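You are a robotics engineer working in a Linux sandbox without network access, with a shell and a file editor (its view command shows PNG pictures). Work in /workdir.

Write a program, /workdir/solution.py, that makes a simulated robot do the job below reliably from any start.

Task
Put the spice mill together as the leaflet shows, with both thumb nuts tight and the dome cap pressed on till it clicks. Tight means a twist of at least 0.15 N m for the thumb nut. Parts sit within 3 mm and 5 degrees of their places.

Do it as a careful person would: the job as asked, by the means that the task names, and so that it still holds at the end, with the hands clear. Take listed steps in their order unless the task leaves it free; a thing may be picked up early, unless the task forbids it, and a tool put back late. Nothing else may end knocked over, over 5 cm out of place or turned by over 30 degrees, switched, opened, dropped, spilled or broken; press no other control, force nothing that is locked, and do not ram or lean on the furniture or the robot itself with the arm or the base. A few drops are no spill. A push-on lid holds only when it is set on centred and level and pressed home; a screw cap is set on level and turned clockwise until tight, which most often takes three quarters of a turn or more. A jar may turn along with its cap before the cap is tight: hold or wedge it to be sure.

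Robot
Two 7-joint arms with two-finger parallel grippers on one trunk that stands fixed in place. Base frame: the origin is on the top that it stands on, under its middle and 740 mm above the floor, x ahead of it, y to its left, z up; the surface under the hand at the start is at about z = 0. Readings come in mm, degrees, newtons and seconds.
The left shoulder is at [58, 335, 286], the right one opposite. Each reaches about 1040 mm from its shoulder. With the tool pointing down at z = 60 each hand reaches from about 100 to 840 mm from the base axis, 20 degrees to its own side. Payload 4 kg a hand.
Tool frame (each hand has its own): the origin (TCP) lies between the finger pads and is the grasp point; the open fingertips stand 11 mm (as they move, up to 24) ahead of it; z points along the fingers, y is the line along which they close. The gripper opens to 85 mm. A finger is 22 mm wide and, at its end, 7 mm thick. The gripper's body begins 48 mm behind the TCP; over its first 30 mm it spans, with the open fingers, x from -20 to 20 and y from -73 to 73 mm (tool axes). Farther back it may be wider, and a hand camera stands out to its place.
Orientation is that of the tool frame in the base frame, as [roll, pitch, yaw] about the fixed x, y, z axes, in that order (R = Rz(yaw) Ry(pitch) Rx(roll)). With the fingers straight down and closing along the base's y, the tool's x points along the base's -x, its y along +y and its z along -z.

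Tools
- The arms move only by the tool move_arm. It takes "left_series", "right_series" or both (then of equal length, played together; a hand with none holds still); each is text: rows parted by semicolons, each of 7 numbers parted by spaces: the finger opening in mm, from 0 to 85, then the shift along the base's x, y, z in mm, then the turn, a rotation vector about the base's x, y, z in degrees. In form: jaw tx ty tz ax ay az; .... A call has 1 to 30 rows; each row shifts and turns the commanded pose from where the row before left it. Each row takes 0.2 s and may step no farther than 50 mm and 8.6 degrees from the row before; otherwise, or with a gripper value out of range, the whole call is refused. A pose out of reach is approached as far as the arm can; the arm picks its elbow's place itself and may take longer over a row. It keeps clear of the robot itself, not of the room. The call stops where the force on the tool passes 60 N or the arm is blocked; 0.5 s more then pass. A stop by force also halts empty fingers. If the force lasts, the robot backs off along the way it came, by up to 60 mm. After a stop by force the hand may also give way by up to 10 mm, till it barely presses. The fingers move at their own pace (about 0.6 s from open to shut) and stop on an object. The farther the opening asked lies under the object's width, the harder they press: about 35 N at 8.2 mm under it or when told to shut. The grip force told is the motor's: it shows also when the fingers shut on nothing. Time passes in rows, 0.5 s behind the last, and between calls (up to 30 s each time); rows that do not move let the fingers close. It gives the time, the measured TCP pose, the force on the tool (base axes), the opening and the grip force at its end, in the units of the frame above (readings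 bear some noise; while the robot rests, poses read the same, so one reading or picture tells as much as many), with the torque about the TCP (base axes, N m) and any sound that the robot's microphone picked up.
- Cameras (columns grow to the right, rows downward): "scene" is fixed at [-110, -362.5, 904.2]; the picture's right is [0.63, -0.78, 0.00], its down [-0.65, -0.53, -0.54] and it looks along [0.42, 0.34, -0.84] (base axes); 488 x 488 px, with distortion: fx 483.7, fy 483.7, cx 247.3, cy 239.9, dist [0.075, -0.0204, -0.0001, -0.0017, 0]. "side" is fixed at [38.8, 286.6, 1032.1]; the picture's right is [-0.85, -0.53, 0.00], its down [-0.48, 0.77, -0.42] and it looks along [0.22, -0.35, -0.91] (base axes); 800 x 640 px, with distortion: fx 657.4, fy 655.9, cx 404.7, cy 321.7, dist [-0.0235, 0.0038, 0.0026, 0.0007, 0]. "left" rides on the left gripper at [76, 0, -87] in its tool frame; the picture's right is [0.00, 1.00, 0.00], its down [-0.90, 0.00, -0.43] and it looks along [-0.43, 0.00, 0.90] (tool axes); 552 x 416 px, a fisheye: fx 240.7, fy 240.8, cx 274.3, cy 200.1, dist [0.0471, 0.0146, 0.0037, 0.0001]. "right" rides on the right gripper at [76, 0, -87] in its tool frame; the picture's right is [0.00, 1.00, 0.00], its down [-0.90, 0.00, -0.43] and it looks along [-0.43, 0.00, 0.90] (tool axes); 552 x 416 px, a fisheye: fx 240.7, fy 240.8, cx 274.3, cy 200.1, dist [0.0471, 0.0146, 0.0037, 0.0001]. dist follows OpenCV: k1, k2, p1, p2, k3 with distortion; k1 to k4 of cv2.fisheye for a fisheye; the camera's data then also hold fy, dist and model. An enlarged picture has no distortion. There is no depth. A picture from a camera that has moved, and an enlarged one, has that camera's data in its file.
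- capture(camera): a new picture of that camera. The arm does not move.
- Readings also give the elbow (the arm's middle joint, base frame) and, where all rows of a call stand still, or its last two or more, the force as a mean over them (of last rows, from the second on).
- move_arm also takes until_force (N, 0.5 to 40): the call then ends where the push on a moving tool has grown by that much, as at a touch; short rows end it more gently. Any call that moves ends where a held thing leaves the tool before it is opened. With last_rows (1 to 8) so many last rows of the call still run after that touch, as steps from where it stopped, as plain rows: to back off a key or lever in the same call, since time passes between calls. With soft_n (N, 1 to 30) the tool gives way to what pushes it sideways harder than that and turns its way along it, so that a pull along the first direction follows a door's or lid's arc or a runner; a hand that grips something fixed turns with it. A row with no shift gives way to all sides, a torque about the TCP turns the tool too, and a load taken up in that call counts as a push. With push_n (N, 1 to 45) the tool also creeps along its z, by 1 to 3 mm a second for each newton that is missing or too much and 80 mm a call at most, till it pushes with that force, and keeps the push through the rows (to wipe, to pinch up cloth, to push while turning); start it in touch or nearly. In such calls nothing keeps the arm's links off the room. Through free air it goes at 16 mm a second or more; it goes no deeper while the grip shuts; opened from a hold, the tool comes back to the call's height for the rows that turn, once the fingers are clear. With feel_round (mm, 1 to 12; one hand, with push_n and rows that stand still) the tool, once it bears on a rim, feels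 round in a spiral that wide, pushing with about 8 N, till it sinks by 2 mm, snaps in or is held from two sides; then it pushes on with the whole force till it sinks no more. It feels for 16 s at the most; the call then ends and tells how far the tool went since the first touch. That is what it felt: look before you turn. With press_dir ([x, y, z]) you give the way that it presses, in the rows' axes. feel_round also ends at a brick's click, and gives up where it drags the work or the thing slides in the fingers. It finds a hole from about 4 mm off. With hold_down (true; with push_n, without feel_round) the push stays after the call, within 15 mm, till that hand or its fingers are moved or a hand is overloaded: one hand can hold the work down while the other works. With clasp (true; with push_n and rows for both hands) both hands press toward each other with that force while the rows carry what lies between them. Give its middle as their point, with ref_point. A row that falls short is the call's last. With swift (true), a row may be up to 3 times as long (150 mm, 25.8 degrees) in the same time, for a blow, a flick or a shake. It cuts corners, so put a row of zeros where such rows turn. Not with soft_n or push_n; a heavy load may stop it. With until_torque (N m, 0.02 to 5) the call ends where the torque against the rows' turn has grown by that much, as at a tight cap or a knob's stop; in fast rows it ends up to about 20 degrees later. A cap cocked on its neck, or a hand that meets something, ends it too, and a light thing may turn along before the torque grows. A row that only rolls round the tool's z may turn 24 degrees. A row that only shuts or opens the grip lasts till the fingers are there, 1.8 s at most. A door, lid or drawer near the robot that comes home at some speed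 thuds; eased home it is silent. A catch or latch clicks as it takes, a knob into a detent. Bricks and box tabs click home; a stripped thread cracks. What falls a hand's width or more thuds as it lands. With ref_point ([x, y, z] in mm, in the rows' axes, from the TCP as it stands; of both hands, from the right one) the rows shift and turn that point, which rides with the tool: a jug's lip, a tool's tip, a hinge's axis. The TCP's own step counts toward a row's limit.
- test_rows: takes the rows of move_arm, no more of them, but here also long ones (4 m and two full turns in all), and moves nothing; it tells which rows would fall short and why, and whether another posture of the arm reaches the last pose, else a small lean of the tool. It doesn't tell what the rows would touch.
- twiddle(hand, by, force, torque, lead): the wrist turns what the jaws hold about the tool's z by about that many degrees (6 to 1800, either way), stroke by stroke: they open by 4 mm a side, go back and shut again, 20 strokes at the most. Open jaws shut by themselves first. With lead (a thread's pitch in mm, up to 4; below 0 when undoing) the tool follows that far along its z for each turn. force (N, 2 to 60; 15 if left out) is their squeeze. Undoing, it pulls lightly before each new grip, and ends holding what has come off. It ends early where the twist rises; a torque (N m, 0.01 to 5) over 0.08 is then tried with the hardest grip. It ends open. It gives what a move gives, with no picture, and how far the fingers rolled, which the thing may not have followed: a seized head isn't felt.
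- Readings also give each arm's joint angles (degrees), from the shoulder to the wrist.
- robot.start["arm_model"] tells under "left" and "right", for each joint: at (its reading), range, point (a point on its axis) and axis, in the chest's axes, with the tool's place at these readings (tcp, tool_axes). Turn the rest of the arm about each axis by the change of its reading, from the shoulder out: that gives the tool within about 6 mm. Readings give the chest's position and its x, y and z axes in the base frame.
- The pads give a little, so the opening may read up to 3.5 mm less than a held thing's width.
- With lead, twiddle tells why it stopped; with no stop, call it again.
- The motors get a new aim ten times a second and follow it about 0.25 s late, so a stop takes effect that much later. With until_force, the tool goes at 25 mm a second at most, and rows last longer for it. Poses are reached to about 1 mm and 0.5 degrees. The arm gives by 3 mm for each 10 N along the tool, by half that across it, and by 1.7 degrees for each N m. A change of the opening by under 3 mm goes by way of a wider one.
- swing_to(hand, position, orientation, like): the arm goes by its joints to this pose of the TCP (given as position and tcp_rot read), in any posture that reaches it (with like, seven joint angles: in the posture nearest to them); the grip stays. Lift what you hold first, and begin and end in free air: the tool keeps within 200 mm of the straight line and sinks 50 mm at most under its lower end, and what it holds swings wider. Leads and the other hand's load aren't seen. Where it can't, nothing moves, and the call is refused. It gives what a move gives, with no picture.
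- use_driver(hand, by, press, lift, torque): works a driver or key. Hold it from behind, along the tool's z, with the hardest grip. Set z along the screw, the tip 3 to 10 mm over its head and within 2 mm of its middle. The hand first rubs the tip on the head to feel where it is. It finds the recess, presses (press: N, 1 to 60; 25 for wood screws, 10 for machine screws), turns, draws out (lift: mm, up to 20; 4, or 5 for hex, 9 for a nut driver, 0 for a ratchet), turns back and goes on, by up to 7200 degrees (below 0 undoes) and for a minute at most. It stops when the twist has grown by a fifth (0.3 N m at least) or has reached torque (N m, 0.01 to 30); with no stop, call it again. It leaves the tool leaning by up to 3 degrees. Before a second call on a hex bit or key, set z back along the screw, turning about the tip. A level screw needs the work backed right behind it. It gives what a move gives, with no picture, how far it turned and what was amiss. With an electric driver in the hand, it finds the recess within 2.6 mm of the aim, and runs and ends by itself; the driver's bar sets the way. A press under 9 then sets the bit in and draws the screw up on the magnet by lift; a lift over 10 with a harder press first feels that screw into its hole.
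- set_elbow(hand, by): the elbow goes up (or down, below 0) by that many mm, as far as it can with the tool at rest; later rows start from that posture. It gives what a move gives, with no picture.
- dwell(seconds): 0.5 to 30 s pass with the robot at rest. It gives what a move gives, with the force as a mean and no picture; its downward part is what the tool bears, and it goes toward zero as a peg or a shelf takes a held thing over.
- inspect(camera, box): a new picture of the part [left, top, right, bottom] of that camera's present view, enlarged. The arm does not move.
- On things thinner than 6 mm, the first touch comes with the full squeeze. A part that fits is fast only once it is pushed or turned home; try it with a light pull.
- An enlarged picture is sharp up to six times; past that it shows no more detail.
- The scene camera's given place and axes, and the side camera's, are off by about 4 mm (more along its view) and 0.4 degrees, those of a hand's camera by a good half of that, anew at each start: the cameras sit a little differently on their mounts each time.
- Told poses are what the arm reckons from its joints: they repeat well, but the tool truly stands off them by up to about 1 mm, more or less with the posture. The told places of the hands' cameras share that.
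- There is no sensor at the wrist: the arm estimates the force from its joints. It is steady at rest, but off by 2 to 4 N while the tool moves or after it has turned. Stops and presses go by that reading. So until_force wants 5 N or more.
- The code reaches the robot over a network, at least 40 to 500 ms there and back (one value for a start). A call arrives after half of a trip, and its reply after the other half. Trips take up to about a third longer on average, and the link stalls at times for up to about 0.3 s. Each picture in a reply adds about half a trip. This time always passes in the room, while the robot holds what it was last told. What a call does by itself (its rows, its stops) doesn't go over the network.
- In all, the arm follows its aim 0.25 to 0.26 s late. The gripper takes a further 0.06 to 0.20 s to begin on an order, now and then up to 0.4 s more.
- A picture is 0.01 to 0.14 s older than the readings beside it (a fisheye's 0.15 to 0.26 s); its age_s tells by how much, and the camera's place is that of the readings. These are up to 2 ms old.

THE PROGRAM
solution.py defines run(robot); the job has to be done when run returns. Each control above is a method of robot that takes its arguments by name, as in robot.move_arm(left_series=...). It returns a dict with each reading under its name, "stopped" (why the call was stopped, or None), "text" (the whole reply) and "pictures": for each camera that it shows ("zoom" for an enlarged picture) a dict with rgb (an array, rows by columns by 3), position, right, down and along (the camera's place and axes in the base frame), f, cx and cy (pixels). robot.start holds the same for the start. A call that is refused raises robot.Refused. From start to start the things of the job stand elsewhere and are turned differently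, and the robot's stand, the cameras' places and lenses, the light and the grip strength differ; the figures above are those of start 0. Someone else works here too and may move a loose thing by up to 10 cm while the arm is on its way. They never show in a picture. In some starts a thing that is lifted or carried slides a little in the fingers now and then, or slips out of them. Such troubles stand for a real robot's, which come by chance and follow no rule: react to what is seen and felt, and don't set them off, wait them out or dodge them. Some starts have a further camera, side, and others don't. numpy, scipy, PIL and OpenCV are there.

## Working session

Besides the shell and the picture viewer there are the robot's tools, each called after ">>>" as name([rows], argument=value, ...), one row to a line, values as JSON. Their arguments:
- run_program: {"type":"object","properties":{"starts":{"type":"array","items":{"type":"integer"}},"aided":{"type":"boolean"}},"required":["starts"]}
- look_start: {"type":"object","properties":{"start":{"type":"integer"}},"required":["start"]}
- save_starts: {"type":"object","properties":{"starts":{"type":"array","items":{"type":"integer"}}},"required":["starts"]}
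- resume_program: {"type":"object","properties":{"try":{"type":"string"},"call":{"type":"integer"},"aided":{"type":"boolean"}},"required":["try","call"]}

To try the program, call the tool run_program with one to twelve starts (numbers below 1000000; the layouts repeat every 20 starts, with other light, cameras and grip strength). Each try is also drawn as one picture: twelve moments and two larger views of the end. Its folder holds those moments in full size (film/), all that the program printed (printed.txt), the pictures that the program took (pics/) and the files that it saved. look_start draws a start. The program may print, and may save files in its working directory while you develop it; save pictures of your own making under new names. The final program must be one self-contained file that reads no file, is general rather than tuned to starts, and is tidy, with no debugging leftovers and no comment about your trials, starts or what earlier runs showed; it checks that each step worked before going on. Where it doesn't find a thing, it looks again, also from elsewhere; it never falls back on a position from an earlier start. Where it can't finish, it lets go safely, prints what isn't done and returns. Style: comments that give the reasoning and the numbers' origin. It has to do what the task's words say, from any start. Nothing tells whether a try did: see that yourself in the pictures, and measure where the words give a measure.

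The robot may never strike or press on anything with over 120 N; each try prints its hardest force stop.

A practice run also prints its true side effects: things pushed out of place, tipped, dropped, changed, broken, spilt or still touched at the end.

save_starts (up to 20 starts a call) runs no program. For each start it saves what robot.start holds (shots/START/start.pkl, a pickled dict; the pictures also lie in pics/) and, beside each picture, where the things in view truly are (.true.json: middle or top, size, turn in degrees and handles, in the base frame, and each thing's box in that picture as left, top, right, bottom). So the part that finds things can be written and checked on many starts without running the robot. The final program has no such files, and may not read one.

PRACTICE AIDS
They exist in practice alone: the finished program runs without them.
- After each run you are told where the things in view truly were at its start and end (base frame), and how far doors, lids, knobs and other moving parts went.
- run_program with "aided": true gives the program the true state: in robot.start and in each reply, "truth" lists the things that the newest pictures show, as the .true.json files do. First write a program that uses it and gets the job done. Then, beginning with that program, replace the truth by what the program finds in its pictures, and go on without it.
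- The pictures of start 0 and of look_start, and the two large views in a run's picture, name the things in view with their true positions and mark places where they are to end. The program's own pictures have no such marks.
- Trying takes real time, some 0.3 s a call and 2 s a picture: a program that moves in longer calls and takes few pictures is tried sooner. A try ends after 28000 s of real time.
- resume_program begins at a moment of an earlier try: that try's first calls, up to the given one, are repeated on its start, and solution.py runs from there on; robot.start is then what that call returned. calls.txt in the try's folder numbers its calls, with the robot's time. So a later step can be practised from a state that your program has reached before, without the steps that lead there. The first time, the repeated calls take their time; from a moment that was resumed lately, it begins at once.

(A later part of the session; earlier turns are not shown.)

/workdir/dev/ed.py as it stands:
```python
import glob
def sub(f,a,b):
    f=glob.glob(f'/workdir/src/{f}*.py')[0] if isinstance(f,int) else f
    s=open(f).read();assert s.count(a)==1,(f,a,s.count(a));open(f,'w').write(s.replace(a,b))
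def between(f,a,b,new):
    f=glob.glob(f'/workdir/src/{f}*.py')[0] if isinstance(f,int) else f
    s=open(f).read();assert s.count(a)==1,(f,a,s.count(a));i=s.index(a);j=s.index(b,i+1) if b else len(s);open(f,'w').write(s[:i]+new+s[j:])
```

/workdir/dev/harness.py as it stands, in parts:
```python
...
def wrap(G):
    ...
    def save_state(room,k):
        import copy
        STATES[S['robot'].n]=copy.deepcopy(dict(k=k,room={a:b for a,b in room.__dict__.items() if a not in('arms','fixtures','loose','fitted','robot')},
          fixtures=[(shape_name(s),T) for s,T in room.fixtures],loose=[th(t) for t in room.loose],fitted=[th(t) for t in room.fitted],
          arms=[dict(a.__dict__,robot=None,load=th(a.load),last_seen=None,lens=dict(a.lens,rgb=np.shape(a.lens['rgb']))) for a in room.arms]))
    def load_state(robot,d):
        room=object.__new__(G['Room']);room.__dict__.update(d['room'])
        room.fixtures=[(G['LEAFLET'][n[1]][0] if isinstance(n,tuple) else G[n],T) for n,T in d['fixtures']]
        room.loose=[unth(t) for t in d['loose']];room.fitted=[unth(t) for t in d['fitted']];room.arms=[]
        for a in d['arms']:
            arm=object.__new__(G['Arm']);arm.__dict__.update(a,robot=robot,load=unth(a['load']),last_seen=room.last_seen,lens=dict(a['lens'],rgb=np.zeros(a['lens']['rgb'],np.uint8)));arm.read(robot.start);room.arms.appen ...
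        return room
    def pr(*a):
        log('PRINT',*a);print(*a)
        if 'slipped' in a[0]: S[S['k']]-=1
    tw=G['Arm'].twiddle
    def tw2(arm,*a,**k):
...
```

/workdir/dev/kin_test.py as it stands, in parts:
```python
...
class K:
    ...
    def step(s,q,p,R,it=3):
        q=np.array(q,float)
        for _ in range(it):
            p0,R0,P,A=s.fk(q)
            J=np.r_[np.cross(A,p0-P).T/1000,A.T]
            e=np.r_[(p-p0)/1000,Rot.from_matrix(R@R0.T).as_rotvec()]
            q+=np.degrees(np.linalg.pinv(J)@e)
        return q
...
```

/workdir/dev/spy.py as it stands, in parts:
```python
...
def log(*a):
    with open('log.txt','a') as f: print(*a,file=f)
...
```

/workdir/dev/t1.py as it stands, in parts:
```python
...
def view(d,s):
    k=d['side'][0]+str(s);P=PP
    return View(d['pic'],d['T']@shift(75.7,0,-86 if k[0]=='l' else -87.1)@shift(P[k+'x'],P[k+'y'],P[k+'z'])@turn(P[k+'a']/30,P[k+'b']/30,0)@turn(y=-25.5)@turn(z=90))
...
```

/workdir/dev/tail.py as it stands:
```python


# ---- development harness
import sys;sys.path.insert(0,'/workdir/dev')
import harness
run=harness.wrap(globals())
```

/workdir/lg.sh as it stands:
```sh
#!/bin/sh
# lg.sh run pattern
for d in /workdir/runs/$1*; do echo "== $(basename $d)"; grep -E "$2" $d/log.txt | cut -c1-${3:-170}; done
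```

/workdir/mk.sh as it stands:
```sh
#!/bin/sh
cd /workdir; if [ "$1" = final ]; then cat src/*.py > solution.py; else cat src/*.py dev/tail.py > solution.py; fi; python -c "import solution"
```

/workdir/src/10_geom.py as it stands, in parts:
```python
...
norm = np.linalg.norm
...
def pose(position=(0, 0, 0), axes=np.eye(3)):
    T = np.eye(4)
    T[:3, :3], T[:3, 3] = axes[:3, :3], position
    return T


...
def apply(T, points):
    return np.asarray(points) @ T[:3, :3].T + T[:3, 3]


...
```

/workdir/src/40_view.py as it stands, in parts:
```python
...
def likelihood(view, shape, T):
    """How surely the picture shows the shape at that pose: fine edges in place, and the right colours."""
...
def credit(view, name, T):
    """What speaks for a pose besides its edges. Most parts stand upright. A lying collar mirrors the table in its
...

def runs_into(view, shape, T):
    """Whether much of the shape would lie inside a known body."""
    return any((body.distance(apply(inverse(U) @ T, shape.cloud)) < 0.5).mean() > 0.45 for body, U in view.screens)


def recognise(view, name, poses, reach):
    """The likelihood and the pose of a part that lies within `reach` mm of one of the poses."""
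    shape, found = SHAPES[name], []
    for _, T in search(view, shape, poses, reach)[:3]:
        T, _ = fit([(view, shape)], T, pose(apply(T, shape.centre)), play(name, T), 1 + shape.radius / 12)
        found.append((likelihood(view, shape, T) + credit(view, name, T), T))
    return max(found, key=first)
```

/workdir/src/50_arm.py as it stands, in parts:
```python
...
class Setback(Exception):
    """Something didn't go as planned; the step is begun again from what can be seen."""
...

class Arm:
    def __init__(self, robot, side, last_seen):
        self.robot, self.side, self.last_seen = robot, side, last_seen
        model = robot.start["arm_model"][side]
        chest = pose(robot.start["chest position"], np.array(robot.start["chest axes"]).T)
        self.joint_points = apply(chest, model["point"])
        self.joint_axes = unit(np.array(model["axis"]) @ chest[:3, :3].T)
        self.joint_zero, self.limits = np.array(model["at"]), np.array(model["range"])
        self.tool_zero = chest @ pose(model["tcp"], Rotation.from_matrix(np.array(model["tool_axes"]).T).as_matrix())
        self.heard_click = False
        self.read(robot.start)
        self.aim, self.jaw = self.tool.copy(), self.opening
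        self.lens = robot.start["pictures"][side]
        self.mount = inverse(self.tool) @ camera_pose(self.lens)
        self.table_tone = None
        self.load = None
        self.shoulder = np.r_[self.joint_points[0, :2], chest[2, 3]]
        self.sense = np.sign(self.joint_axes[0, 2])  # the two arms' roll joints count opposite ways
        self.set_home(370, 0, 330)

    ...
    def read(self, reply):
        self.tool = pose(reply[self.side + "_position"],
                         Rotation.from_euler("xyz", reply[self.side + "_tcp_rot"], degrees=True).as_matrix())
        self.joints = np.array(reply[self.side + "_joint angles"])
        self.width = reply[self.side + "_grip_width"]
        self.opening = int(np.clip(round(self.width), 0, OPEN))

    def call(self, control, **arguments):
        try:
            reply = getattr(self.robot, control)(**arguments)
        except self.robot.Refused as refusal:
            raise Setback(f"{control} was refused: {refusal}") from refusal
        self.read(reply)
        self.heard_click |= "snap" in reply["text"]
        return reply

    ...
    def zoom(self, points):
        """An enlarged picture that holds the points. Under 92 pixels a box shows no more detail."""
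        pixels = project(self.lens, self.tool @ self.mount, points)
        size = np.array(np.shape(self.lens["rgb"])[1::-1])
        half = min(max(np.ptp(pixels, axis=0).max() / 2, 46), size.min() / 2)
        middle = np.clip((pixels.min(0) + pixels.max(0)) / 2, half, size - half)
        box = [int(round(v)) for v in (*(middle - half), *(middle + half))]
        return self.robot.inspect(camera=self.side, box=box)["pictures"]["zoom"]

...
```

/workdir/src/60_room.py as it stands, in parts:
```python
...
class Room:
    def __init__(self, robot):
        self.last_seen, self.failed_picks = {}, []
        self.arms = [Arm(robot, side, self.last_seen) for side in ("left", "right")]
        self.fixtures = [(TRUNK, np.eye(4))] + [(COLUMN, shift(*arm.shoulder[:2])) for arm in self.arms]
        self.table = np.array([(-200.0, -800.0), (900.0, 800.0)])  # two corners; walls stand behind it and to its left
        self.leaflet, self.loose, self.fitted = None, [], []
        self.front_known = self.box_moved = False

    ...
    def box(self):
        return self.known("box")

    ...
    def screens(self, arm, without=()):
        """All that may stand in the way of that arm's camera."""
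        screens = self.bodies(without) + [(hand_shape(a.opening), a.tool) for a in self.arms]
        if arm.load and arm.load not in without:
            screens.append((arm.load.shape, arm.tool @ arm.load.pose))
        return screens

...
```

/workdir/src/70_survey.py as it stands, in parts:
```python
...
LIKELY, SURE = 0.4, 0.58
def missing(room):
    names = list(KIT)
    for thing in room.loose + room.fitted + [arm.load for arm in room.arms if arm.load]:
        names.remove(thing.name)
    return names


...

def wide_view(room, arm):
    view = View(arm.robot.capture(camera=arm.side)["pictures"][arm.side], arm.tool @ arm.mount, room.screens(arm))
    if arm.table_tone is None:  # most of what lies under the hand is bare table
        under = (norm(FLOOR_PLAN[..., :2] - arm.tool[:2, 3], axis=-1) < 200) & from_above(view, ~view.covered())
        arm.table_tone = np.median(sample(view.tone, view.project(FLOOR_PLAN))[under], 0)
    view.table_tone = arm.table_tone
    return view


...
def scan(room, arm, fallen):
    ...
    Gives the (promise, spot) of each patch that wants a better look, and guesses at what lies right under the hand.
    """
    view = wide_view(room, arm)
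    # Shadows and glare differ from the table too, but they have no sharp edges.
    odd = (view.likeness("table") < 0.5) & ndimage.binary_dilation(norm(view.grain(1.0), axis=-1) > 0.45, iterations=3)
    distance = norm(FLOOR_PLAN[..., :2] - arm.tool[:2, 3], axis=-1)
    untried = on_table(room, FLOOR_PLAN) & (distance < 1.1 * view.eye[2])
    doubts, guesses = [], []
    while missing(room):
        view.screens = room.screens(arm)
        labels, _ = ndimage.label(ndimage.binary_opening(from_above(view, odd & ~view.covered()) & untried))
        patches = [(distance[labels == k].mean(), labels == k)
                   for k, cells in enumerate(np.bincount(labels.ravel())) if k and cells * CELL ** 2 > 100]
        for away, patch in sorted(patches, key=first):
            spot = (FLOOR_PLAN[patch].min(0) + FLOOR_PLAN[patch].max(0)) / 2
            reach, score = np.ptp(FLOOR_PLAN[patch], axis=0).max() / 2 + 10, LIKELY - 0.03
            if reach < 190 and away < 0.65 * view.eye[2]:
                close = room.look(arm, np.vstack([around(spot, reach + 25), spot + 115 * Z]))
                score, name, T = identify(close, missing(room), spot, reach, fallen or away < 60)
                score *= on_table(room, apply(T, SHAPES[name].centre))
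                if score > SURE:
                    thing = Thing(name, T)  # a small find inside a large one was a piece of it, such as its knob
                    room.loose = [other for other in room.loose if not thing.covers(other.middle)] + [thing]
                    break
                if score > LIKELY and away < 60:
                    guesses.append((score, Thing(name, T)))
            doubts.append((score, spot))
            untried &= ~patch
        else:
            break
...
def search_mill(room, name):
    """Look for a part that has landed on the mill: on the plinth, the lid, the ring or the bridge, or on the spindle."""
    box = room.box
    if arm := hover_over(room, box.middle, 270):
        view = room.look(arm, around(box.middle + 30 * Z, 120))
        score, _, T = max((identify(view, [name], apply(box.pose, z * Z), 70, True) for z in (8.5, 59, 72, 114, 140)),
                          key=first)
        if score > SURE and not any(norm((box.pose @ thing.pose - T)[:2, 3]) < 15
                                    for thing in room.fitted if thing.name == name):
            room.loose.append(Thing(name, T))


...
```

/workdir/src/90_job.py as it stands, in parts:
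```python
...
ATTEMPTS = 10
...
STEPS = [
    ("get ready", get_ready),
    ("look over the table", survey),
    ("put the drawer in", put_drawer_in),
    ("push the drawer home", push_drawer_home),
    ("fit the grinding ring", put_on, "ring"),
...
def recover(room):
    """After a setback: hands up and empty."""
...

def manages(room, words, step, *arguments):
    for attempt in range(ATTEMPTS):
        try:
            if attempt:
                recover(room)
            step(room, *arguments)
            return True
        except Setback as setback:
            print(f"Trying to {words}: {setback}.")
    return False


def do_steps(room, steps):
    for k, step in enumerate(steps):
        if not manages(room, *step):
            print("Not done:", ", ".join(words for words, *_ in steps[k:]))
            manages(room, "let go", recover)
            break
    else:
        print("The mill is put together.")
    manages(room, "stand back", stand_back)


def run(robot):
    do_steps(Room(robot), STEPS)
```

```bash
cd /workdir/dev; python - <<'E'
from ed import *
between(40,'def runs_into(view','def recognise(view','')
sub(40,'''        found.append((likelihood(view, shape, T) + credit(view, name, T), T))
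''','''        is_new = all(norm(apply(T - U, shape.centre)) > 12 for body, U in view.screens if body is shape)  # two nuts
        found.append((is_new * (likelihood(view, shape, T) + credit(view, name, T)), T))
''')
sub(70,'''        if score > SURE and not any(norm((box.pose @ thing.pose - T)[:2, 3]) < 15
                                    for thing in room.fitted if thing.name == name):
''','''        if score > SURE:
''')
sub(70,'''    while missing(room):
        view.screens''','''    for _ in missing(room):  # each round ends with a find, or is the last
        view.screens''')
sub(50,'''class Arm:
    def __init__(self, robot, side, last_seen):
        self.robot, self.side, self.last_seen = robot, side, last_seen
        model = robot.start["arm_model"][side]
        chest = pose(robot.start["chest position"], np.array(robot.start["chest axes"]).T)
''','''class Link:
    """The robot's controls. The job takes some 500 calls; after three times as many it is given up."""

    def __init__(self, robot):
        self.robot, self.calls_left = robot, 1500

    def __call__(self, control, **arguments):
        self.calls_left -= 1
        if self.calls_left < 0:
            raise Setback("it takes too long")
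        try:
            return getattr(self.robot, control)(**arguments)
        except self.robot.Refused as refusal:
            raise Setback(f"{control} was refused: {refusal}") from refusal


class Arm:
    def __init__(self, link, side, last_seen):
        self.link, self.side, self.last_seen, start = link, side, last_seen, link.robot.start
        model = start["arm_model"][side]
        chest = pose(start["chest position"], np.array(start["chest axes"]).T)
''')
sub(50,'self.read(robot.start)','self.read(start)')
sub(50,'robot.start["pictures"][side]','start["pictures"][side]')
sub(50,'''        try:
            reply = getattr(self.robot, control)(**arguments)
        except self.robot.Refused as refusal:
            raise Setback(f"{control} was refused: {refusal}") from refusal
''','''        reply = self.link(control, **arguments)
''')
sub(50,'self.robot.inspect(camera=self.side, box=box)','self.link("inspect", camera=self.side, box=box)')
sub(70,'arm.robot.capture(camera=arm.side)["pictures"][arm.side], arm.tool @ arm.mount, room.screens(arm))','picture, arm.tool @ arm.mount, room.screens(arm))')
sub(70,'''def wide_view(room, arm):
''','''def wide_view(room, arm):
    picture = room.link("capture", camera=arm.side)["pictures"][arm.side]
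''')
sub(60,'''        self.last_seen, self.failed_picks = {}, []
        self.arms = [Arm(robot, side''','''        self.link, self.last_seen, self.failed_picks = Link(robot), {}, []
        self.arms = [Arm(self.link, side''')
between(90,'def manages(room',None,'''def manages(room, words, step, *arguments):
    for attempt in range(ATTEMPTS):
        try:
            if attempt:
                recover(room)
            step(room, *arguments)
            return True
        except (Setback, ValueError, IndexError) as setback:  # the latter two: a picture with nothing to measure
            print(f"Trying to {words}: {setback}.")
    return False


def do_steps(room, steps):
    left = list(itertools.dropwhile(lambda step: manages(room, *step), steps))
    room.link.calls_left = 100  # enough to let go and stand back
    if left:
        manages(room, "let go", recover)
    manages(room, "stand back", stand_back)
    print("Not done: " + ", ".join(words for words, *_ in left) if left else "The mill is put together.")


def run(robot):
    do_steps(Room(robot), STEPS)
''')
sub('/workdir/dev/harness.py',"('arms','fixtures','loose','fitted','robot')","('arms','fixtures','loose','fitted','link')")
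sub('/workdir/dev/harness.py',"dict(a.__dict__,robot=None,","dict(a.__dict__,link=None,")
sub('/workdir/dev/harness.py',"room.__dict__.update(d['room'])","room.__dict__.update(d['room'],link=G['Link'](robot));room.link.calls_left=600")
sub('/workdir/dev/harness.py',"update(a,robot=robot,","update(a,link=room.link,")
sub('/workdir/dev/harness.py',"        log('PRINT',*a);print(*a)\n","        log('PRINT',*a);print(*a)\n        if sys.exc_info()[0] not in(None,G['Setback']): log('CRASH',traceback.format_exc())\n")
E
cd ..; ./mk.sh final; ./lg.sh 03[0-4] "^END|STEP press" | paste - - - | cut -c1-170 | tail -20; awk 'length>120{print FILENAME": "FNR": "length}' src/*.py
```

```text
== 030_start7	END cpu 5	== 031_start7
END cpu 2	== 032_start1	STEP press the dome cap home 02:55 call 422 cpu 51 t1272
END cpu 51	== 032_start14	STEP press the dome cap home 02:55 call 428 cpu 48 t1288
END cpu 48	== 032_start18	END cpu 29
== 032_start4	END cpu 42	== 033_start0
== 033_start10	== 033_start16	== 033_start18
== 033_start19	END cpu 201	== 033_start2
== 033_start3	STEP press the dome cap home 03:48 call 446 cpu 132 t1496	END cpu 132
== 033_start4	STEP press the dome cap home 03:49 call 452 cpu 142 t1531	END cpu 142
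== 033_start5	STEP press the dome cap home 03:48 call 426 cpu 124 t1437	END cpu 124
== 033_start6	STEP press the dome cap home 03:49 call 439 cpu 122 t1483	END cpu 122
== 033_start8	STEP press the dome cap home 03:49 call 437 cpu 123 t1517	END cpu 123
== 033_start9	== 034_start0	STEP press the dome cap home 04:35 call 391 cpu 39 t1133
END cpu 39 rss 261	== 034_start10	STEP press the dome cap home 04:35 call 421 cpu 46 t1179
END cpu 46 rss 278	== 034_start16	END cpu 27 rss 254
== 034_start18	END cpu 67 rss 267	== 034_start2
END cpu 63 rss 285	== 034_start9	STEP press the dome cap home 04:36 call 387 cpu 41 t1241
END cpu 42 rss 268		
src/40_view.py: 246: 122
src/60_room.py: 148: 121
src/60_room.py: 156: 123
src/70_survey.py: 152: 121
src/80_plan.py: 74: 124
src/85_hands.py: 93: 124
src/90_job.py: 119: 123
src/90_job.py: 121: 121
src/90_job.py: 193: 123
src/90_job.py: 239: 121
```

```bash
cd /workdir; ./lg.sh 035_start[0157] "^STEP juggle|^PRINT|^HELD" 130 | uniq -c | cut -c5-140 | head -150
```

```text
  1 == 035_start0
  1 PRINT The mill is put together.
  1 STEP juggle nut call 46
  1 HELD nut err[-0.5 -0.3  0.3] yaw179 tilt1 thinks tilt 1
  1 STEP juggle cap call 62
  1 PRINT Trying to juggle cap: the cap isn't where it was.
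  1 STEP juggle cap call 68
  1 HELD cap err[-0.2 -0.3 -0.2] yaw-140 tilt0 thinks tilt 0
  1 STEP juggle collar call 86
  1 HELD collar err[-0.7  0.2 -1. ] yaw176 tilt0 thinks tilt 0
  1 STEP juggle crank call 100
  1 HELD crank err[ 0.5  0.6 -1.2] yaw-142 tilt0 thinks tilt 1
  1 STEP juggle bridge call 113
  1 HELD bridge err[-0.6  0.3 -0.8] yaw-61 tilt6 thinks tilt 5
  1 STEP juggle ring call 151
  1 HELD ring err[ 1.  -0.5 -0.4] yaw-86 tilt0 thinks tilt 0
  1 STEP juggle hopper call 166
  1 HELD hopper err[ 0.3 -0.5 -0.4] yaw103 tilt0 thinks tilt 0
  1 STEP juggle drawer call 178
  1 HELD drawer err[0.1 0.2 1.5] yaw75 tilt0 thinks tilt 2
  1 STEP juggle spindle call 193
  1 HELD spindle err[-0.7  0.4 -1.3] yaw30 tilt0 thinks tilt 0
  1 STEP juggle nut call 205
  1 HELD nut err[-0.6 -0.4  0. ] yaw-151 tilt0 thinks tilt 0
  1 STEP juggle nut call 216
  1 HELD nut err[ 0.6 -0.2  0.2] yaw174 tilt0 thinks tilt 0
  1 STEP juggle cap call 231
  1 HELD cap err[-0.9  1.2 -0.7] yaw146 tilt0 thinks tilt 0
  1 STEP juggle collar call 297
  1 PRINT Trying to juggle collar: the collar is nowhere to be seen.
  1 STEP juggle collar call 328
  1 PRINT Trying to juggle collar: the collar is nowhere to be seen.
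  1 STEP juggle collar call 377
  1 PRINT Trying to juggle collar: the collar is nowhere to be seen.
  1 STEP juggle collar call 430
  1 PRINT Trying to juggle collar: the collar is nowhere to be seen.
  1 STEP juggle collar call 483
  1 PRINT Trying to juggle collar: the collar is nowhere to be seen.
  1 STEP juggle collar call 536
  1 PRINT Trying to juggle collar: the collar is nowhere to be seen.
  1 STEP juggle collar call 589
  1 PRINT Trying to juggle collar: the collar is nowhere to be seen.
  1 STEP juggle collar call 642
  1 PRINT Trying to juggle collar: the collar is nowhere to be seen.
  1 STEP juggle collar call 695
  1 PRINT Trying to juggle collar: the collar is nowhere to be seen.
  1 STEP juggle collar call 748
  1 PRINT Trying to juggle collar: the collar is nowhere to be seen.
  1 STEP juggle crank call 801
  1 HELD crank err[ 1.1  0.1 -0.4] yaw-161 tilt0 thinks tilt 1
  1 STEP juggle bridge call 813
  1 PRINT Trying to juggle bridge: the bridge can't be gripped where it lies.
  1 STEP juggle bridge call 815
  1 PRINT Trying to juggle bridge: the bridge can't be gripped where it lies.
  1 STEP juggle bridge call 815
  1 PRINT Trying to juggle bridge: the bridge can't be gripped where it lies.
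  1 STEP juggle bridge call 815
  1 PRINT Trying to juggle bridge: the bridge can't be gripped where it lies.
  1 STEP juggle bridge call 815
  1 PRINT Trying to juggle bridge: the bridge can't be gripped where it lies.
  1 STEP juggle bridge call 815
  1 PRINT Trying to juggle bridge: the bridge can't be gripped where it lies.
  1 STEP juggle bridge call 815
  1 PRINT Trying to juggle bridge: the bridge can't be gripped where it lies.
  1 STEP juggle bridge call 815
  1 PRINT Trying to juggle bridge: the bridge can't be gripped where it lies.
  1 STEP juggle bridge call 815
  1 PRINT Trying to juggle bridge: the bridge can't be gripped where it lies.
  1 STEP juggle bridge call 815
  1 PRINT Trying to juggle bridge: the bridge can't be gripped where it lies.
  1 STEP juggle ring call 815
  1 HELD ring err[ 0.1 -0.2 -0.1] yaw-119 tilt0 thinks tilt 0
  1 STEP juggle hopper call 838
  1 PRINT Trying to juggle hopper: the hopper can't be gripped where it lies.
  1 STEP juggle hopper call 840
  1 PRINT Trying to juggle hopper: the hopper can't be gripped where it lies.
  1 STEP juggle hopper call 840
  1 PRINT Trying to juggle hopper: the hopper can't be gripped where it lies.
  1 STEP juggle hopper call 840
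  1 PRINT Trying to juggle hopper: the hopper can't be gripped where it lies.
  1 STEP juggle hopper call 840
  1 PRINT Trying to juggle hopper: the hopper can't be gripped where it lies.
  1 STEP juggle hopper call 840
  1 PRINT Trying to juggle hopper: the hopper can't be gripped where it lies.
  1 STEP juggle hopper call 840
  1 PRINT Trying to juggle hopper: the hopper can't be gripped where it lies.
  1 STEP juggle hopper call 840
  1 PRINT Trying to juggle hopper: the hopper can't be gripped where it lies.
  1 STEP juggle hopper call 840
  1 PRINT Trying to juggle hopper: the hopper can't be gripped where it lies.
  1 STEP juggle hopper call 840
  1 PRINT Trying to juggle hopper: the hopper can't be gripped where it lies.
  1 STEP juggle drawer call 840
  1 PRINT Trying to juggle drawer: the drawer wasn't between the fingers.
  1 STEP juggle drawer call 874
  1 PRINT Trying to juggle drawer: the drawer can't be gripped where it lies.
  1 STEP juggle drawer call 963
  1 PRINT Trying to juggle drawer: the drawer can't be gripped where it lies.
  1 STEP juggle drawer call 1050
  1 PRINT Trying to juggle drawer: the drawer can't be gripped where it lies.
  1 STEP juggle drawer call 1137
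  1 PRINT Trying to juggle drawer: the drawer can't be gripped where it lies.
  1 STEP juggle drawer call 1224
  1 PRINT Trying to juggle drawer: the drawer can't be gripped where it lies.
  1 STEP juggle drawer call 1311
  1 PRINT Trying to juggle drawer: the drawer can't be gripped where it lies.
  1 STEP juggle drawer call 1398
  1 PRINT Trying to juggle drawer: the drawer can't be gripped where it lies.
  1 STEP juggle drawer call 1485
  1 PRINT Trying to juggle drawer: the drawer can't be gripped where it lies.
  1 STEP juggle drawer call 1572
  1 PRINT Trying to juggle drawer: the drawer can't be gripped where it lies.
  1 == 035_start14
  1 PRINT The mill is put together.
  1 STEP juggle nut call 46
  1 HELD nut err[-0.4 -0.6  1. ] yaw1 tilt0 thinks tilt 0
  1 STEP juggle cap call 61
  1 HELD cap err[-0.7 -0.2  0.5] yaw130 tilt0 thinks tilt 0
  1 PRINT Trying to juggle cap: the cap slipped out of the fingers.
  1 STEP juggle cap call 73
  1 HELD cap err[ 0.1 -0.1  0.2] yaw132 tilt0 thinks tilt 1
  1 STEP juggle collar call 89
  1 HELD collar err[ 0.3 -0.1 -0.1] yaw-14 tilt0 thinks tilt 0
  1 STEP juggle crank call 100
  1 HELD crank err[ 0.6 -0.5 -1.7] yaw124 tilt0 thinks tilt 2
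  1 STEP juggle bridge call 114
  1 HELD bridge err[-0.2 -0.  -0.1] yaw109 tilt0 thinks tilt 0
  1 STEP juggle ring call 127
  1 HELD ring err[-0.2  0.3 -0.4] yaw-158 tilt0 thinks tilt 1
  1 STEP juggle hopper call 142
  1 HELD hopper err[ 0.5 -0.6 -0.9] yaw-168 tilt0 thinks tilt 1
  1 STEP juggle drawer call 156
  1 HELD drawer err[-0.5 -0.1  2. ] yaw163 tilt0 thinks tilt 1
  1 STEP juggle spindle call 171
  1 HELD spindle err[ 0.6 -0.8 -0.6] yaw-176 tilt0 thinks tilt 0
  1 STEP juggle nut call 187
  1 HELD nut err[ 0.8 -1.   1. ] yaw-31 tilt1 thinks tilt 0
  1 STEP juggle nut call 202
  1 HELD nut err[-0.  -0.6  0.7] yaw39 tilt1 thinks tilt 0
  1 STEP juggle cap call 279
  1 HELD cap err[ 0.4 -0.9 -0.8] yaw-179 tilt1 thinks tilt 0
  1 PRINT Trying to juggle cap: the cap slipped out of the fingers.
  1 STEP juggle cap call 294
  1 HELD cap err[ 0.8 -0.8 -0.9] yaw-178 tilt0 thinks tilt 0
  1 STEP juggle collar call 314
  1 PRINT Trying to juggle collar: the collar is nowhere to be seen.
  1 STEP juggle collar call 388
  1 PRINT Trying to juggle collar: the collar is nowhere to be seen.
  1 STEP juggle collar call 439
  1 PRINT Trying to juggle collar: the collar is nowhere to be seen.
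```

>>> run_program(starts=[27,31,32,33,35,37])

```text
start 27: the program ran to its end; ended at 237 s after 150 calls; force stops 0; side effects: none; picture: runs/036_start27/film.png
truly, at the start (base frame, mm): wooden mill box middle [297.0, 27.0, 62.0], turned 8.0 degrees; little mill drawer middle [291.0, -133.0, 18.0], turned -88.0 degrees; grinding ring middle [117.0, 224.0, 10.0], turned -24.0 degrees; grinding spindle middle [242.0, 134.0, 54.0], turned 151.0 degrees; brass hopper middle [265.0, 252.0, 22.0], turned 76.0 degrees; bearing bridge middle [534.0, 270.0, 5.0], turned -156.0 degrees; steel collar middle [408.0, -71.0, 11.0], turned 77.0 degrees; mill crank middle [451.0, -146.0, 19.0], turned -121.0 degrees; thumb nut middle [431.0, -424.0, 7.0], turned 111.0 degrees; thumb nut middle [317.0, -235.0, 7.0], turned 154.0 degrees; dome cap middle [224.0, -229.0, 9.0], turned 95.0 degrees; leaflet middle [608.0, -24.0, 133.0], turned -87.0 degrees; spindle holder middle [390.0, 150.0, 8.0], turned -90.0 degrees
truly, at the end (base frame, mm): wooden mill box middle [297.0, 28.0, 62.0], turned 8.0 degrees; little mill drawer middle [300.0, 9.0, 30.0], turned 8.0 degrees; grinding ring middle [130.0, 274.0, 10.0], turned -32.0 degrees; grinding spindle middle [242.0, 134.0, 54.0], turned 151.0 degrees; brass hopper middle [265.0, 252.0, 22.0], turned 76.0 degrees; bearing bridge middle [534.0, 270.0, 5.0], turned -156.0 degrees; steel collar middle [408.0, -71.0, 11.0], turned 77.0 degrees; mill crank middle [451.0, -146.0, 19.0], turned -121.0 degrees; thumb nut middle [431.0, -424.0, 7.0], turned 111.0 degrees; thumb nut middle [317.0, -235.0, 7.0], turned 154.0 degrees; dome cap middle [224.0, -229.0, 9.0], turned 95.0 degrees;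 spindle holder middle [390.0, 150.0, 8.0], turned -90.0 degrees
Trying to fit the grinding ring: the ring isn't where it was.
Trying to fit the grinding ring: the right arm didn't get there: out of reach.
Trying to fit the grinding ring: the right arm didn't get there: out of reach.
Trying to fit the grinding ring: the right arm didn't get there: out of reach.
Trying to fit the grinding ring: the right arm didn't get there: out of reach.
Trying to fit the grinding ring: the right arm didn't get there: out of reach.
Trying to fit the grinding ring: the right arm didn't get there: out of reach.
Trying to fit the grinding ring: the right arm didn't get there: out of reach.
Trying to fit the grinding ring: the right arm didn't get there: out of reach.
Trying to fit the grinding ring: the right arm didn't get there: out of reach.
Trying to let go: the right arm didn't get there: out of reach.
Trying to let go: the right arm didn't get there: out of reach.
Trying to let go: the right arm didn't get there: out of reach.
Trying to let go: the right arm didn't get there: out of reach.
Trying to let go: the right arm didn't get there: out of reach.
Trying to let go: the right arm didn't get there: out of reach.
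Trying to let go: the right arm didn't get there: out of reach.
Trying to let go: the right arm didn't get there: out of reach.
Trying to let go: the right arm didn't get there: out of reach.
Trying to let go: the right arm didn't get there: out of reach.
Trying to stand back: the right arm didn't get there: out of reach.
Trying to stand back: the right arm didn't get there: out of reach.
Trying to stand back: the right arm didn't get there: out of reach.
Trying to stand back: the right arm didn't get there: out of reach.
Trying to stand back: the right arm didn't get there: out of reach.
Trying to stand back: the right arm didn't get there: out of reach.
Trying to stand back: the right arm didn't get there: out of reach.
Trying to stand back: the right arm didn't get there: out of reach.
Trying to stand back: the right arm didn't get there: out of reach.
Trying to stand back: the right arm didn't get there: out of reach.
Not done: fit the grinding ring, fit the spindle, fit the hopper, fit the bridge, put the first thumb nut on, tighten the first thumb nut, put the second thumb nut on, tighten the second thumb nut, fit the collar, fit the crank, put the dome cap on, press the dome cap home

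start 31: the program ran to its end; ended at 1231 s after 406 calls; force stops 0; side effects: none; picture: runs/036_start31/film.png
truly, at the start (base frame, mm): wooden mill box middle [380.0, 2.0, 62.0], turned -83.0 degrees; little mill drawer middle [355.0, -217.0, 18.0], turned 166.0 degrees; grinding ring middle [142.0, 291.0, 10.0], turned -1.0 degrees; grinding spindle middle [384.0, 297.0, 54.0], turned -172.0 degrees; brass hopper middle [292.0, 381.0, 22.0], turned 68.0 degrees; bearing bridge middle [464.0, 303.0, 5.0], turned -109.0 degrees; steel collar middle [470.0, -224.0, 11.0], turned -12.0 degrees; mill crank middle [206.0, -259.0, 19.0], turned 75.0 degrees; thumb nut middle [475.0, 21.0, 7.0], turned -80.0 degrees; thumb nut middle [220.0, 54.0, 7.0], turned 100.0 degrees; dome cap middle [154.0, -32.0, 9.0], turned -149.0 degrees; spindle holder middle [390.0, 200.0, 8.0], turned -90.0 degrees; leaflet middle [629.0, 40.0, 133.0], turned -90.0 degrees
truly, at the end (base frame, mm): wooden mill box middle [380.0, 2.0, 62.0], turned -86.0 degrees; little mill drawer middle [361.0, 1.0, 30.0], turned -86.0 degrees; grinding ring middle [380.0, 2.0, 62.0], turned 19.0 degrees; grinding spindle middle [381.0, 2.0, 100.0], turned -176.0 degrees; brass hopper middle [380.0, 2.0, 82.0], turned -18.0 degrees; bearing bridge middle [380.0, 3.0, 109.0], turned 94.0 degrees; steel collar middle [380.0, 2.0, 125.0], turned 42.0 degrees; mill crank middle [383.0, -33.0, 154.0], turned -86.0 degrees; thumb nut middle [384.0, -40.0, 121.0], turned 165.0 degrees; thumb nut middle [377.0, 44.0, 121.0], turned 61.0 degrees; dome cap middle [381.0, 1.0, 155.0], turned -150.0 degrees
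The mill is put together.

start 32: the program ran to its end; ended at 1450 s after 477 calls; force stops 0; side effects: none; picture: runs/036_start32/film.png
truly, at the start (base frame, mm): wooden mill box middle [368.0, 27.0, 62.0], turned -90.0 degrees; little mill drawer middle [181.0, 35.0, 18.0], turned -160.0 degrees; grinding ring middle [247.0, 367.0, 10.0], turned -101.0 degrees; grinding spindle middle [141.0, 164.0, 54.0], turned 44.0 degrees; brass hopper middle [436.0, 306.0, 22.0], turned 108.0 degrees; bearing bridge middle [243.0, 138.0, 5.0], turned -14.0 degrees; steel collar middle [266.0, -90.0, 11.0], turned 165.0 degrees; mill crank middle [469.0, 79.0, 19.0], turned -89.0 degrees; thumb nut middle [183.0, -314.0, 7.0], turned -175.0 degrees; thumb nut middle [375.0, -274.0, 7.0], turned -57.0 degrees; dome cap middle [316.0, -320.0, 9.0], turned 127.0 degrees; leaflet middle [625.0, 53.0, 133.0], turned -90.0 degrees; spindle holder middle [390.0, 200.0, 8.0], turned -90.0 degrees
truly, at the end (base frame, mm): wooden mill box middle [369.0, 28.0, 62.0], turned -90.0 degrees; little mill drawer middle [349.0, 28.0, 30.0], turned -90.0 degrees; grinding ring middle [368.0, 28.0, 62.0], turned -121.0 degrees; grinding spindle middle [368.0, 28.0, 100.0], turned 1.0 degrees; brass hopper middle [369.0, 28.0, 82.0], turned 53.0 degrees; bearing bridge middle [368.0, 28.0, 109.0], turned 89.0 degrees; steel collar middle [369.0, 27.0, 125.0], turned 164.0 degrees; mill crank middle [369.0, -7.0, 154.0], turned -89.0 degrees; thumb nut middle [368.0, -14.0, 121.0], turned 101.0 degrees; thumb nut middle [369.0, 70.0, 121.0], turned -44.0 degrees; dome cap middle [368.0, 27.0, 155.0], turned 116.0 degrees
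Trying to put the second thumb nut on: the nut slipped out of the fingers.
Trying to put the second thumb nut on: the nut slipped out of the fingers.
Trying to put the second thumb nut on: swing_to was refused: it found no way there; nothing moved.
The mill is put together.

start 33: the program ran to its end; ended at 1230 s after 396 calls; force stops 0; side effects: none; picture: runs/036_start33/film.png
truly, at the start (base frame, mm): wooden mill box middle [404.0, 132.0, 62.0], turned 15.0 degrees; little mill drawer middle [352.0, -45.0, 18.0], turned 110.0 degrees; grinding ring middle [477.0, 250.0, 10.0], turned -147.0 degrees; grinding spindle middle [210.0, 262.0, 54.0], turned 25.0 degrees; brass hopper middle [261.0, 335.0, 22.0], turned 83.0 degrees; bearing bridge middle [386.0, 334.0, 5.0], turned 179.0 degrees; steel collar middle [337.0, -160.0, 11.0], turned -154.0 degrees; mill crank middle [434.0, -201.0, 19.0], turned 30.0 degrees; thumb nut middle [197.0, -144.0, 7.0], turned -79.0 degrees; thumb nut middle [62.0, -238.0, 7.0], turned -85.0 degrees; dome cap middle [323.0, -268.0, 9.0], turned -19.0 degrees; leaflet middle [626.0, 93.0, 133.0], turned -90.0 degrees; spindle holder middle [390.0, 250.0, 8.0], turned -90.0 degrees
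truly, at the end (base frame, mm): wooden mill box middle [402.0, 132.0, 62.0], turned 14.0 degrees; little mill drawer middle [406.0, 113.0, 30.0], turned 14.0 degrees; grinding ring middle [402.0, 131.0, 62.0], turned 178.0 degrees; grinding spindle middle [402.0, 132.0, 100.0], turned 14.0 degrees; brass hopper middle [402.0, 131.0, 82.0], turned 62.0 degrees; bearing bridge middle [402.0, 132.0, 109.0], turned -166.0 degrees; steel collar middle [402.0, 132.0, 125.0], turned -109.0 degrees; mill crank middle [435.0, 141.0, 154.0], turned 15.0 degrees; thumb nut middle [362.0, 122.0, 121.0], turned -58.0 degrees; thumb nut middle [443.0, 142.0, 121.0], turned 177.0 degrees; dome cap middle [402.0, 132.0, 155.0], turned 49.0 degrees; spindle holder middle [390.0, 250.0, 8.0], turned -90.0 degrees
The mill is put together.

start 35: the program ran to its end; ended at 1239 s after 404 calls; force stops 0; side effects: none; picture: runs/036_start35/film.png
truly, at the start (base frame, mm): wooden mill box middle [265.0, -169.0, 62.0], turned 68.0 degrees; little mill drawer middle [461.0, -394.0, 18.0], turned 69.0 degrees; grinding ring middle [338.0, 308.0, 10.0], turned 30.0 degrees; grinding spindle middle [315.0, -8.0, 54.0], turned 17.0 degrees; brass hopper middle [363.0, 211.0, 22.0], turned -87.0 degrees; bearing bridge middle [187.0, 182.0, 5.0], turned -75.0 degrees; steel collar middle [283.0, 53.0, 11.0], turned -80.0 degrees; mill crank middle [28.0, -139.0, 19.0], turned -124.0 degrees; thumb nut middle [445.0, -179.0, 7.0], turned 0.0 degrees; thumb nut middle [299.0, -332.0, 7.0], turned -97.0 degrees; dome cap middle [240.0, -322.0, 9.0], turned 130.0 degrees; spindle holder middle [340.0, 100.0, 8.0], turned -90.0 degrees; leaflet middle [579.0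, -60.0, 133.0], turned -90.0 degrees
truly, at the end (base frame, mm): wooden mill box middle [267.0, -168.0, 62.0], turned 60.0 degrees; little mill drawer middle [284.0, -177.0, 30.0], turned 60.0 degrees; grinding ring middle [267.0, -168.0, 62.0], turned -44.0 degrees; grinding spindle middle [266.0, -168.0, 100.0], turned -31.0 degrees; brass hopper middle [267.0, -168.0, 82.0], turned -137.0 degrees; bearing bridge middle [266.0, -168.0, 109.0], turned -120.0 degrees; steel collar middle [267.0, -169.0, 125.0], turned -156.0 degrees; mill crank middle [284.0, -139.0, 154.0], turned 59.0 degrees; thumb nut middle [246.0, -205.0, 121.0], turned -99.0 degrees; thumb nut middle [288.0, -132.0, 121.0], turned -100.0 degrees; dome cap middle [267.0, -168.0, 155.0], turned 76.0 degrees
The mill is put together.

start 37: the program ran to its end; ended at 1521 s after 482 calls; force stops 0; side effects: none; picture: runs/036_start37/film.png
truly, at the start (base frame, mm): wooden mill box middle [248.0, 42.0, 62.0], turned 21.0 degrees; little mill drawer middle [239.0, -156.0, 18.0], turned 105.0 degrees; grinding ring middle [412.0, -73.0, 10.0], turned -64.0 degrees; grinding spindle middle [242.0, 267.0, 54.0], turned 153.0 degrees; brass hopper middle [125.0, 174.0, 22.0], turned -83.0 degrees; bearing bridge middle [24.0, 219.0, 5.0], turned -147.0 degrees; steel collar middle [178.0, -254.0, 11.0], turned -172.0 degrees; mill crank middle [381.0, 33.0, 19.0], turned 69.0 degrees; thumb nut middle [284.0, -380.0, 7.0], turned -40.0 degrees; thumb nut middle [335.0, -140.0, 7.0], turned 98.0 degrees; dome cap middle [346.0, -243.0, 9.0], turned 34.0 degrees; leaflet middle [579.0, 40.0, 133.0], turned -90.0 degrees; spindle holder middle [340.0, 200.0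, 8.0], turned -90.0 degrees
truly, at the end (base frame, mm): wooden mill box middle [245.0, 49.0, 62.0], turned 21.0 degrees; little mill drawer middle [252.0, 31.0, 30.0], turned 21.0 degrees; grinding ring middle [245.0, 50.0, 62.0], turned -48.0 degrees; grinding spindle middle [245.0, 49.0, 100.0], turned 111.0 degrees; brass hopper middle [246.0, 50.0, 82.0], turned -120.0 degrees; bearing bridge middle [244.0, 50.0, 109.0], turned -159.0 degrees; steel collar middle [245.0, 49.0, 125.0], turned -77.0 degrees; mill crank middle [277.0, 62.0, 154.0], turned 21.0 degrees; thumb nut middle [206.0, 34.0, 121.0], turned -5.0 degrees; thumb nut middle [285.0, 65.0, 121.0], turned 119.0 degrees; dome cap middle [245.0, 49.0, 155.0], turned 50.0 degrees
Trying to fit the bridge: the bridge slipped out of the fingers.
Trying to put the first thumb nut on: the nut slipped out of the fingers.
Trying to fit the collar: the collar slipped out of the fingers.
The mill is put together.
```

```bash
cd /workdir/runs/036_start27; ls; sed -n '85,128p' calls.txt | cut -c1-330
```

```text
calls.txt
film
film.png
pics
printed.txt
solution.py
85 158.7 s inspect
86 165.8 s move_arm
87 166.6 s move_arm
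88 173.4 s move_arm
89 176.2 s move_arm
90 180.2 s move_arm
91 180.3 s inspect
92 187.3 s move_arm
93 187.4 s inspect
94 188.7 s move_arm
95 191.5 s move_arm
96 192.5 s move_arm
97 193.3 s move_arm
98 194.3 s move_arm
99 195.1 s move_arm
100 196.1 s move_arm
101 196.9 s move_arm
102 198.1 s move_arm
103 198.9 s move_arm
104 199.9 s move_arm
105 200.7 s move_arm
106 201.7 s move_arm
107 202.5 s move_arm
108 203.3 s move_arm
109 204.2 s move_arm
110 204.9 s move_arm
111 205.8 s move_arm
112 206.6 s move_arm
113 207.4 s move_arm
114 208.2 s move_arm
115 209.0 s move_arm
116 209.8 s move_arm
117 210.6 s move_arm
118 211.4 s move_arm
119 212.2 s move_arm
120 213.0 s move_arm
121 213.8 s move_arm
122 214.6 s move_arm
123 215.4 s move_arm
124 216.2 s move_arm
125 217.0 s move_arm
126 217.8 s move_arm
127 218.7 s move_arm
128 219.4 s move_arm
```

View /workdir/runs/036_start27/film.png

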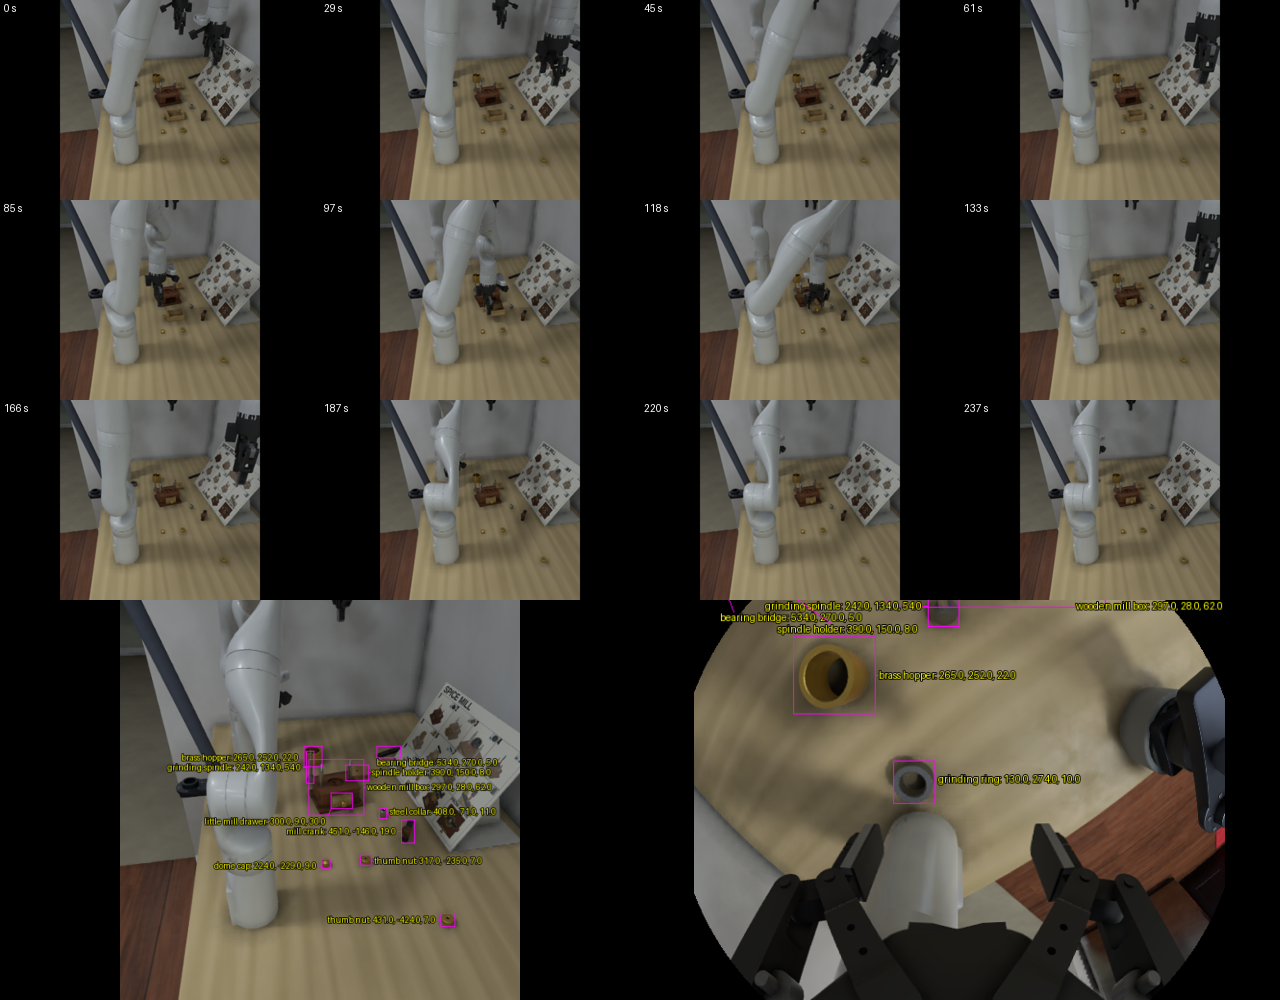

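```bash
cd /workdir; cp solution.py dev/final_036.py; cat > solution.py <<'E'
def run(robot):
    print(robot.start["text"])
    for rows in ["85 0 0 20 0 0 0","85 20 0 0 0 0 0","85 0 -20 0 0 0 0","85 0 0 -20 0 0 0","85 0 0 0 0 0 0"]:
        print(rows, robot.test_rows(right_series=rows)["text"])
    r=robot.move_arm(right_series="85 0 0 20 0 0 0");print(r["text"])
E
```

```text
(no output)
```

>>> resume_program(try="036_start27", call=95)

```text
start 27: the program ran to its end; ended at 193 s after 6 calls; force stops 0; side effects: none; picture: runs/037_start27/film.png
truly, at the start (base frame, mm): wooden mill box middle [297.0, 27.0, 62.0], turned 8.0 degrees; little mill drawer middle [291.0, -133.0, 18.0], turned -88.0 degrees; grinding ring middle [117.0, 224.0, 10.0], turned -24.0 degrees; grinding spindle middle [242.0, 134.0, 54.0], turned 151.0 degrees; brass hopper middle [265.0, 252.0, 22.0], turned 76.0 degrees; bearing bridge middle [534.0, 270.0, 5.0], turned -156.0 degrees; steel collar middle [408.0, -71.0, 11.0], turned 77.0 degrees; mill crank middle [451.0, -146.0, 19.0], turned -121.0 degrees; thumb nut middle [431.0, -424.0, 7.0], turned 111.0 degrees; thumb nut middle [317.0, -235.0, 7.0], turned 154.0 degrees; dome cap middle [224.0, -229.0, 9.0], turned 95.0 degrees; leaflet middle [608.0, -24.0, 133.0], turned -87.0 degrees; spindle holder middle [390.0, 150.0, 8.0], turned -90.0 degrees
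truly, at the end (base frame, mm): wooden mill box middle [297.0, 28.0, 62.0], turned 8.0 degrees; little mill drawer middle [300.0, 9.0, 30.0], turned 8.0 degrees; grinding ring middle [130.0, 274.0, 10.0], turned -32.0 degrees; grinding spindle middle [242.0, 134.0, 54.0], turned 151.0 degrees; brass hopper middle [265.0, 252.0, 22.0], turned 76.0 degrees; bearing bridge middle [534.0, 270.0, 5.0], turned -156.0 degrees; steel collar middle [408.0, -71.0, 11.0], turned 77.0 degrees; mill crank middle [451.0, -146.0, 19.0], turned -121.0 degrees; thumb nut middle [431.0, -424.0, 7.0], turned 111.0 degrees; thumb nut middle [317.0, -235.0, 7.0], turned 154.0 degrees; dome cap middle [224.0, -229.0, 9.0], turned 95.0 degrees; spindle holder middle [390.0, 150.0, 8.0], turned -90.0 degrees
t: 191.5
left_position: [389.9, 450.2, 410.5]
left_tcp_rot: [-179.9, -0.1, 19.7]
left_wrist_force: [0.4, -2.0, 0.3]
left_moment: [0.26, 0.14, 0.02]
left_grip_width: 0.0
left_grip_force: 27.1
left_joint angles: [-17.4, 4.9, 3.2, 82.4, -0.2, 92.6, 0.8]
left_elbow: [92.9, 346.0, 704.7]
right_position: [117.8, 222.9, 154.8]
right_tcp_rot: [179.7, 0.1, -39.8]
right_wrist_force: [-0.1, 0.6, -1.8]
right_moment: [-0.1, -0.15, -0.07]
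right_grip_width: 58.0
right_grip_force: 0.0
right_joint angles: [77.2, 41.7, -12.2, 75.2, 8.8, 64.2, -130.0]
right_elbow: [127.2, -59.0, 600.9]
right hand out of reach, approached as far as the arm can: row 11 (row 11: the arm would meet the other arm; short by 8.0 mm and 0.0 degrees)
right joints allow a turn about the tool's z of: [30.0, -40.0]
chest position: [0.2, 0.2, 285.8]
chest axes: [[1.0, 0.0, 0.0], [0.0, 1.0, 0.0], [0.0, 0.0, 1.0]]
85 0 0 20 0 0 0 right hand would fall short: row 1 (row 1: the arm would meet the other arm; short by 20.0 mm and 0.0 degrees; no clear posture reaches the last pose from here; it does with the tool turned by [11.0, -10.0, 0.0] degrees about the base axes)
85 20 0 0 0 0 0 every row is in reach
85 0 -20 0 0 0 0 every row is in reach
85 0 0 -20 0 0 0 every row is in reach
85 0 0 0 0 0 0 every row is in reach
t: 193.3
left_position: [389.8, 450.3, 410.5]
left_tcp_rot: [-179.9, -0.1, 19.7]
left_wrist_force: [0.3, -2.0, -0.1]
left_moment: [0.25, 0.1, 0.05]
left_grip_width: 0.0
left_grip_force: 26.7
left_joint angles: [-17.4, 4.9, 3.2, 82.4, -0.2, 92.6, 0.8]
left_elbow: [92.9, 346.0, 704.7]
right_position: [117.8, 222.9, 154.9]
right_tcp_rot: [179.7, 0.1, -39.8]
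right_wrist_force: [-0.1, 0.4, -1.6]
right_moment: [-0.14, -0.18, -0.13]
right_grip_width: 85.3
right_grip_force: 0.1
right_joint angles: [77.2, 41.7, -12.2, 75.2, 8.8, 64.2, -130.0]
right_elbow: [127.2, -59.0, 600.9]
right hand out of reach, approached as far as the arm can: row 1 (row 1: the arm would meet the other arm; short by 20.0 mm and 0.0 degrees)
right joints allow a turn about the tool's z of: [30.0, -30.0]
chest position: [0.2, 0.2, 285.8]
chest axes: [[1.0, 0.0, 0.0], [0.0, 1.0, 0.0], [0.0, 0.0, 1.0]]
```

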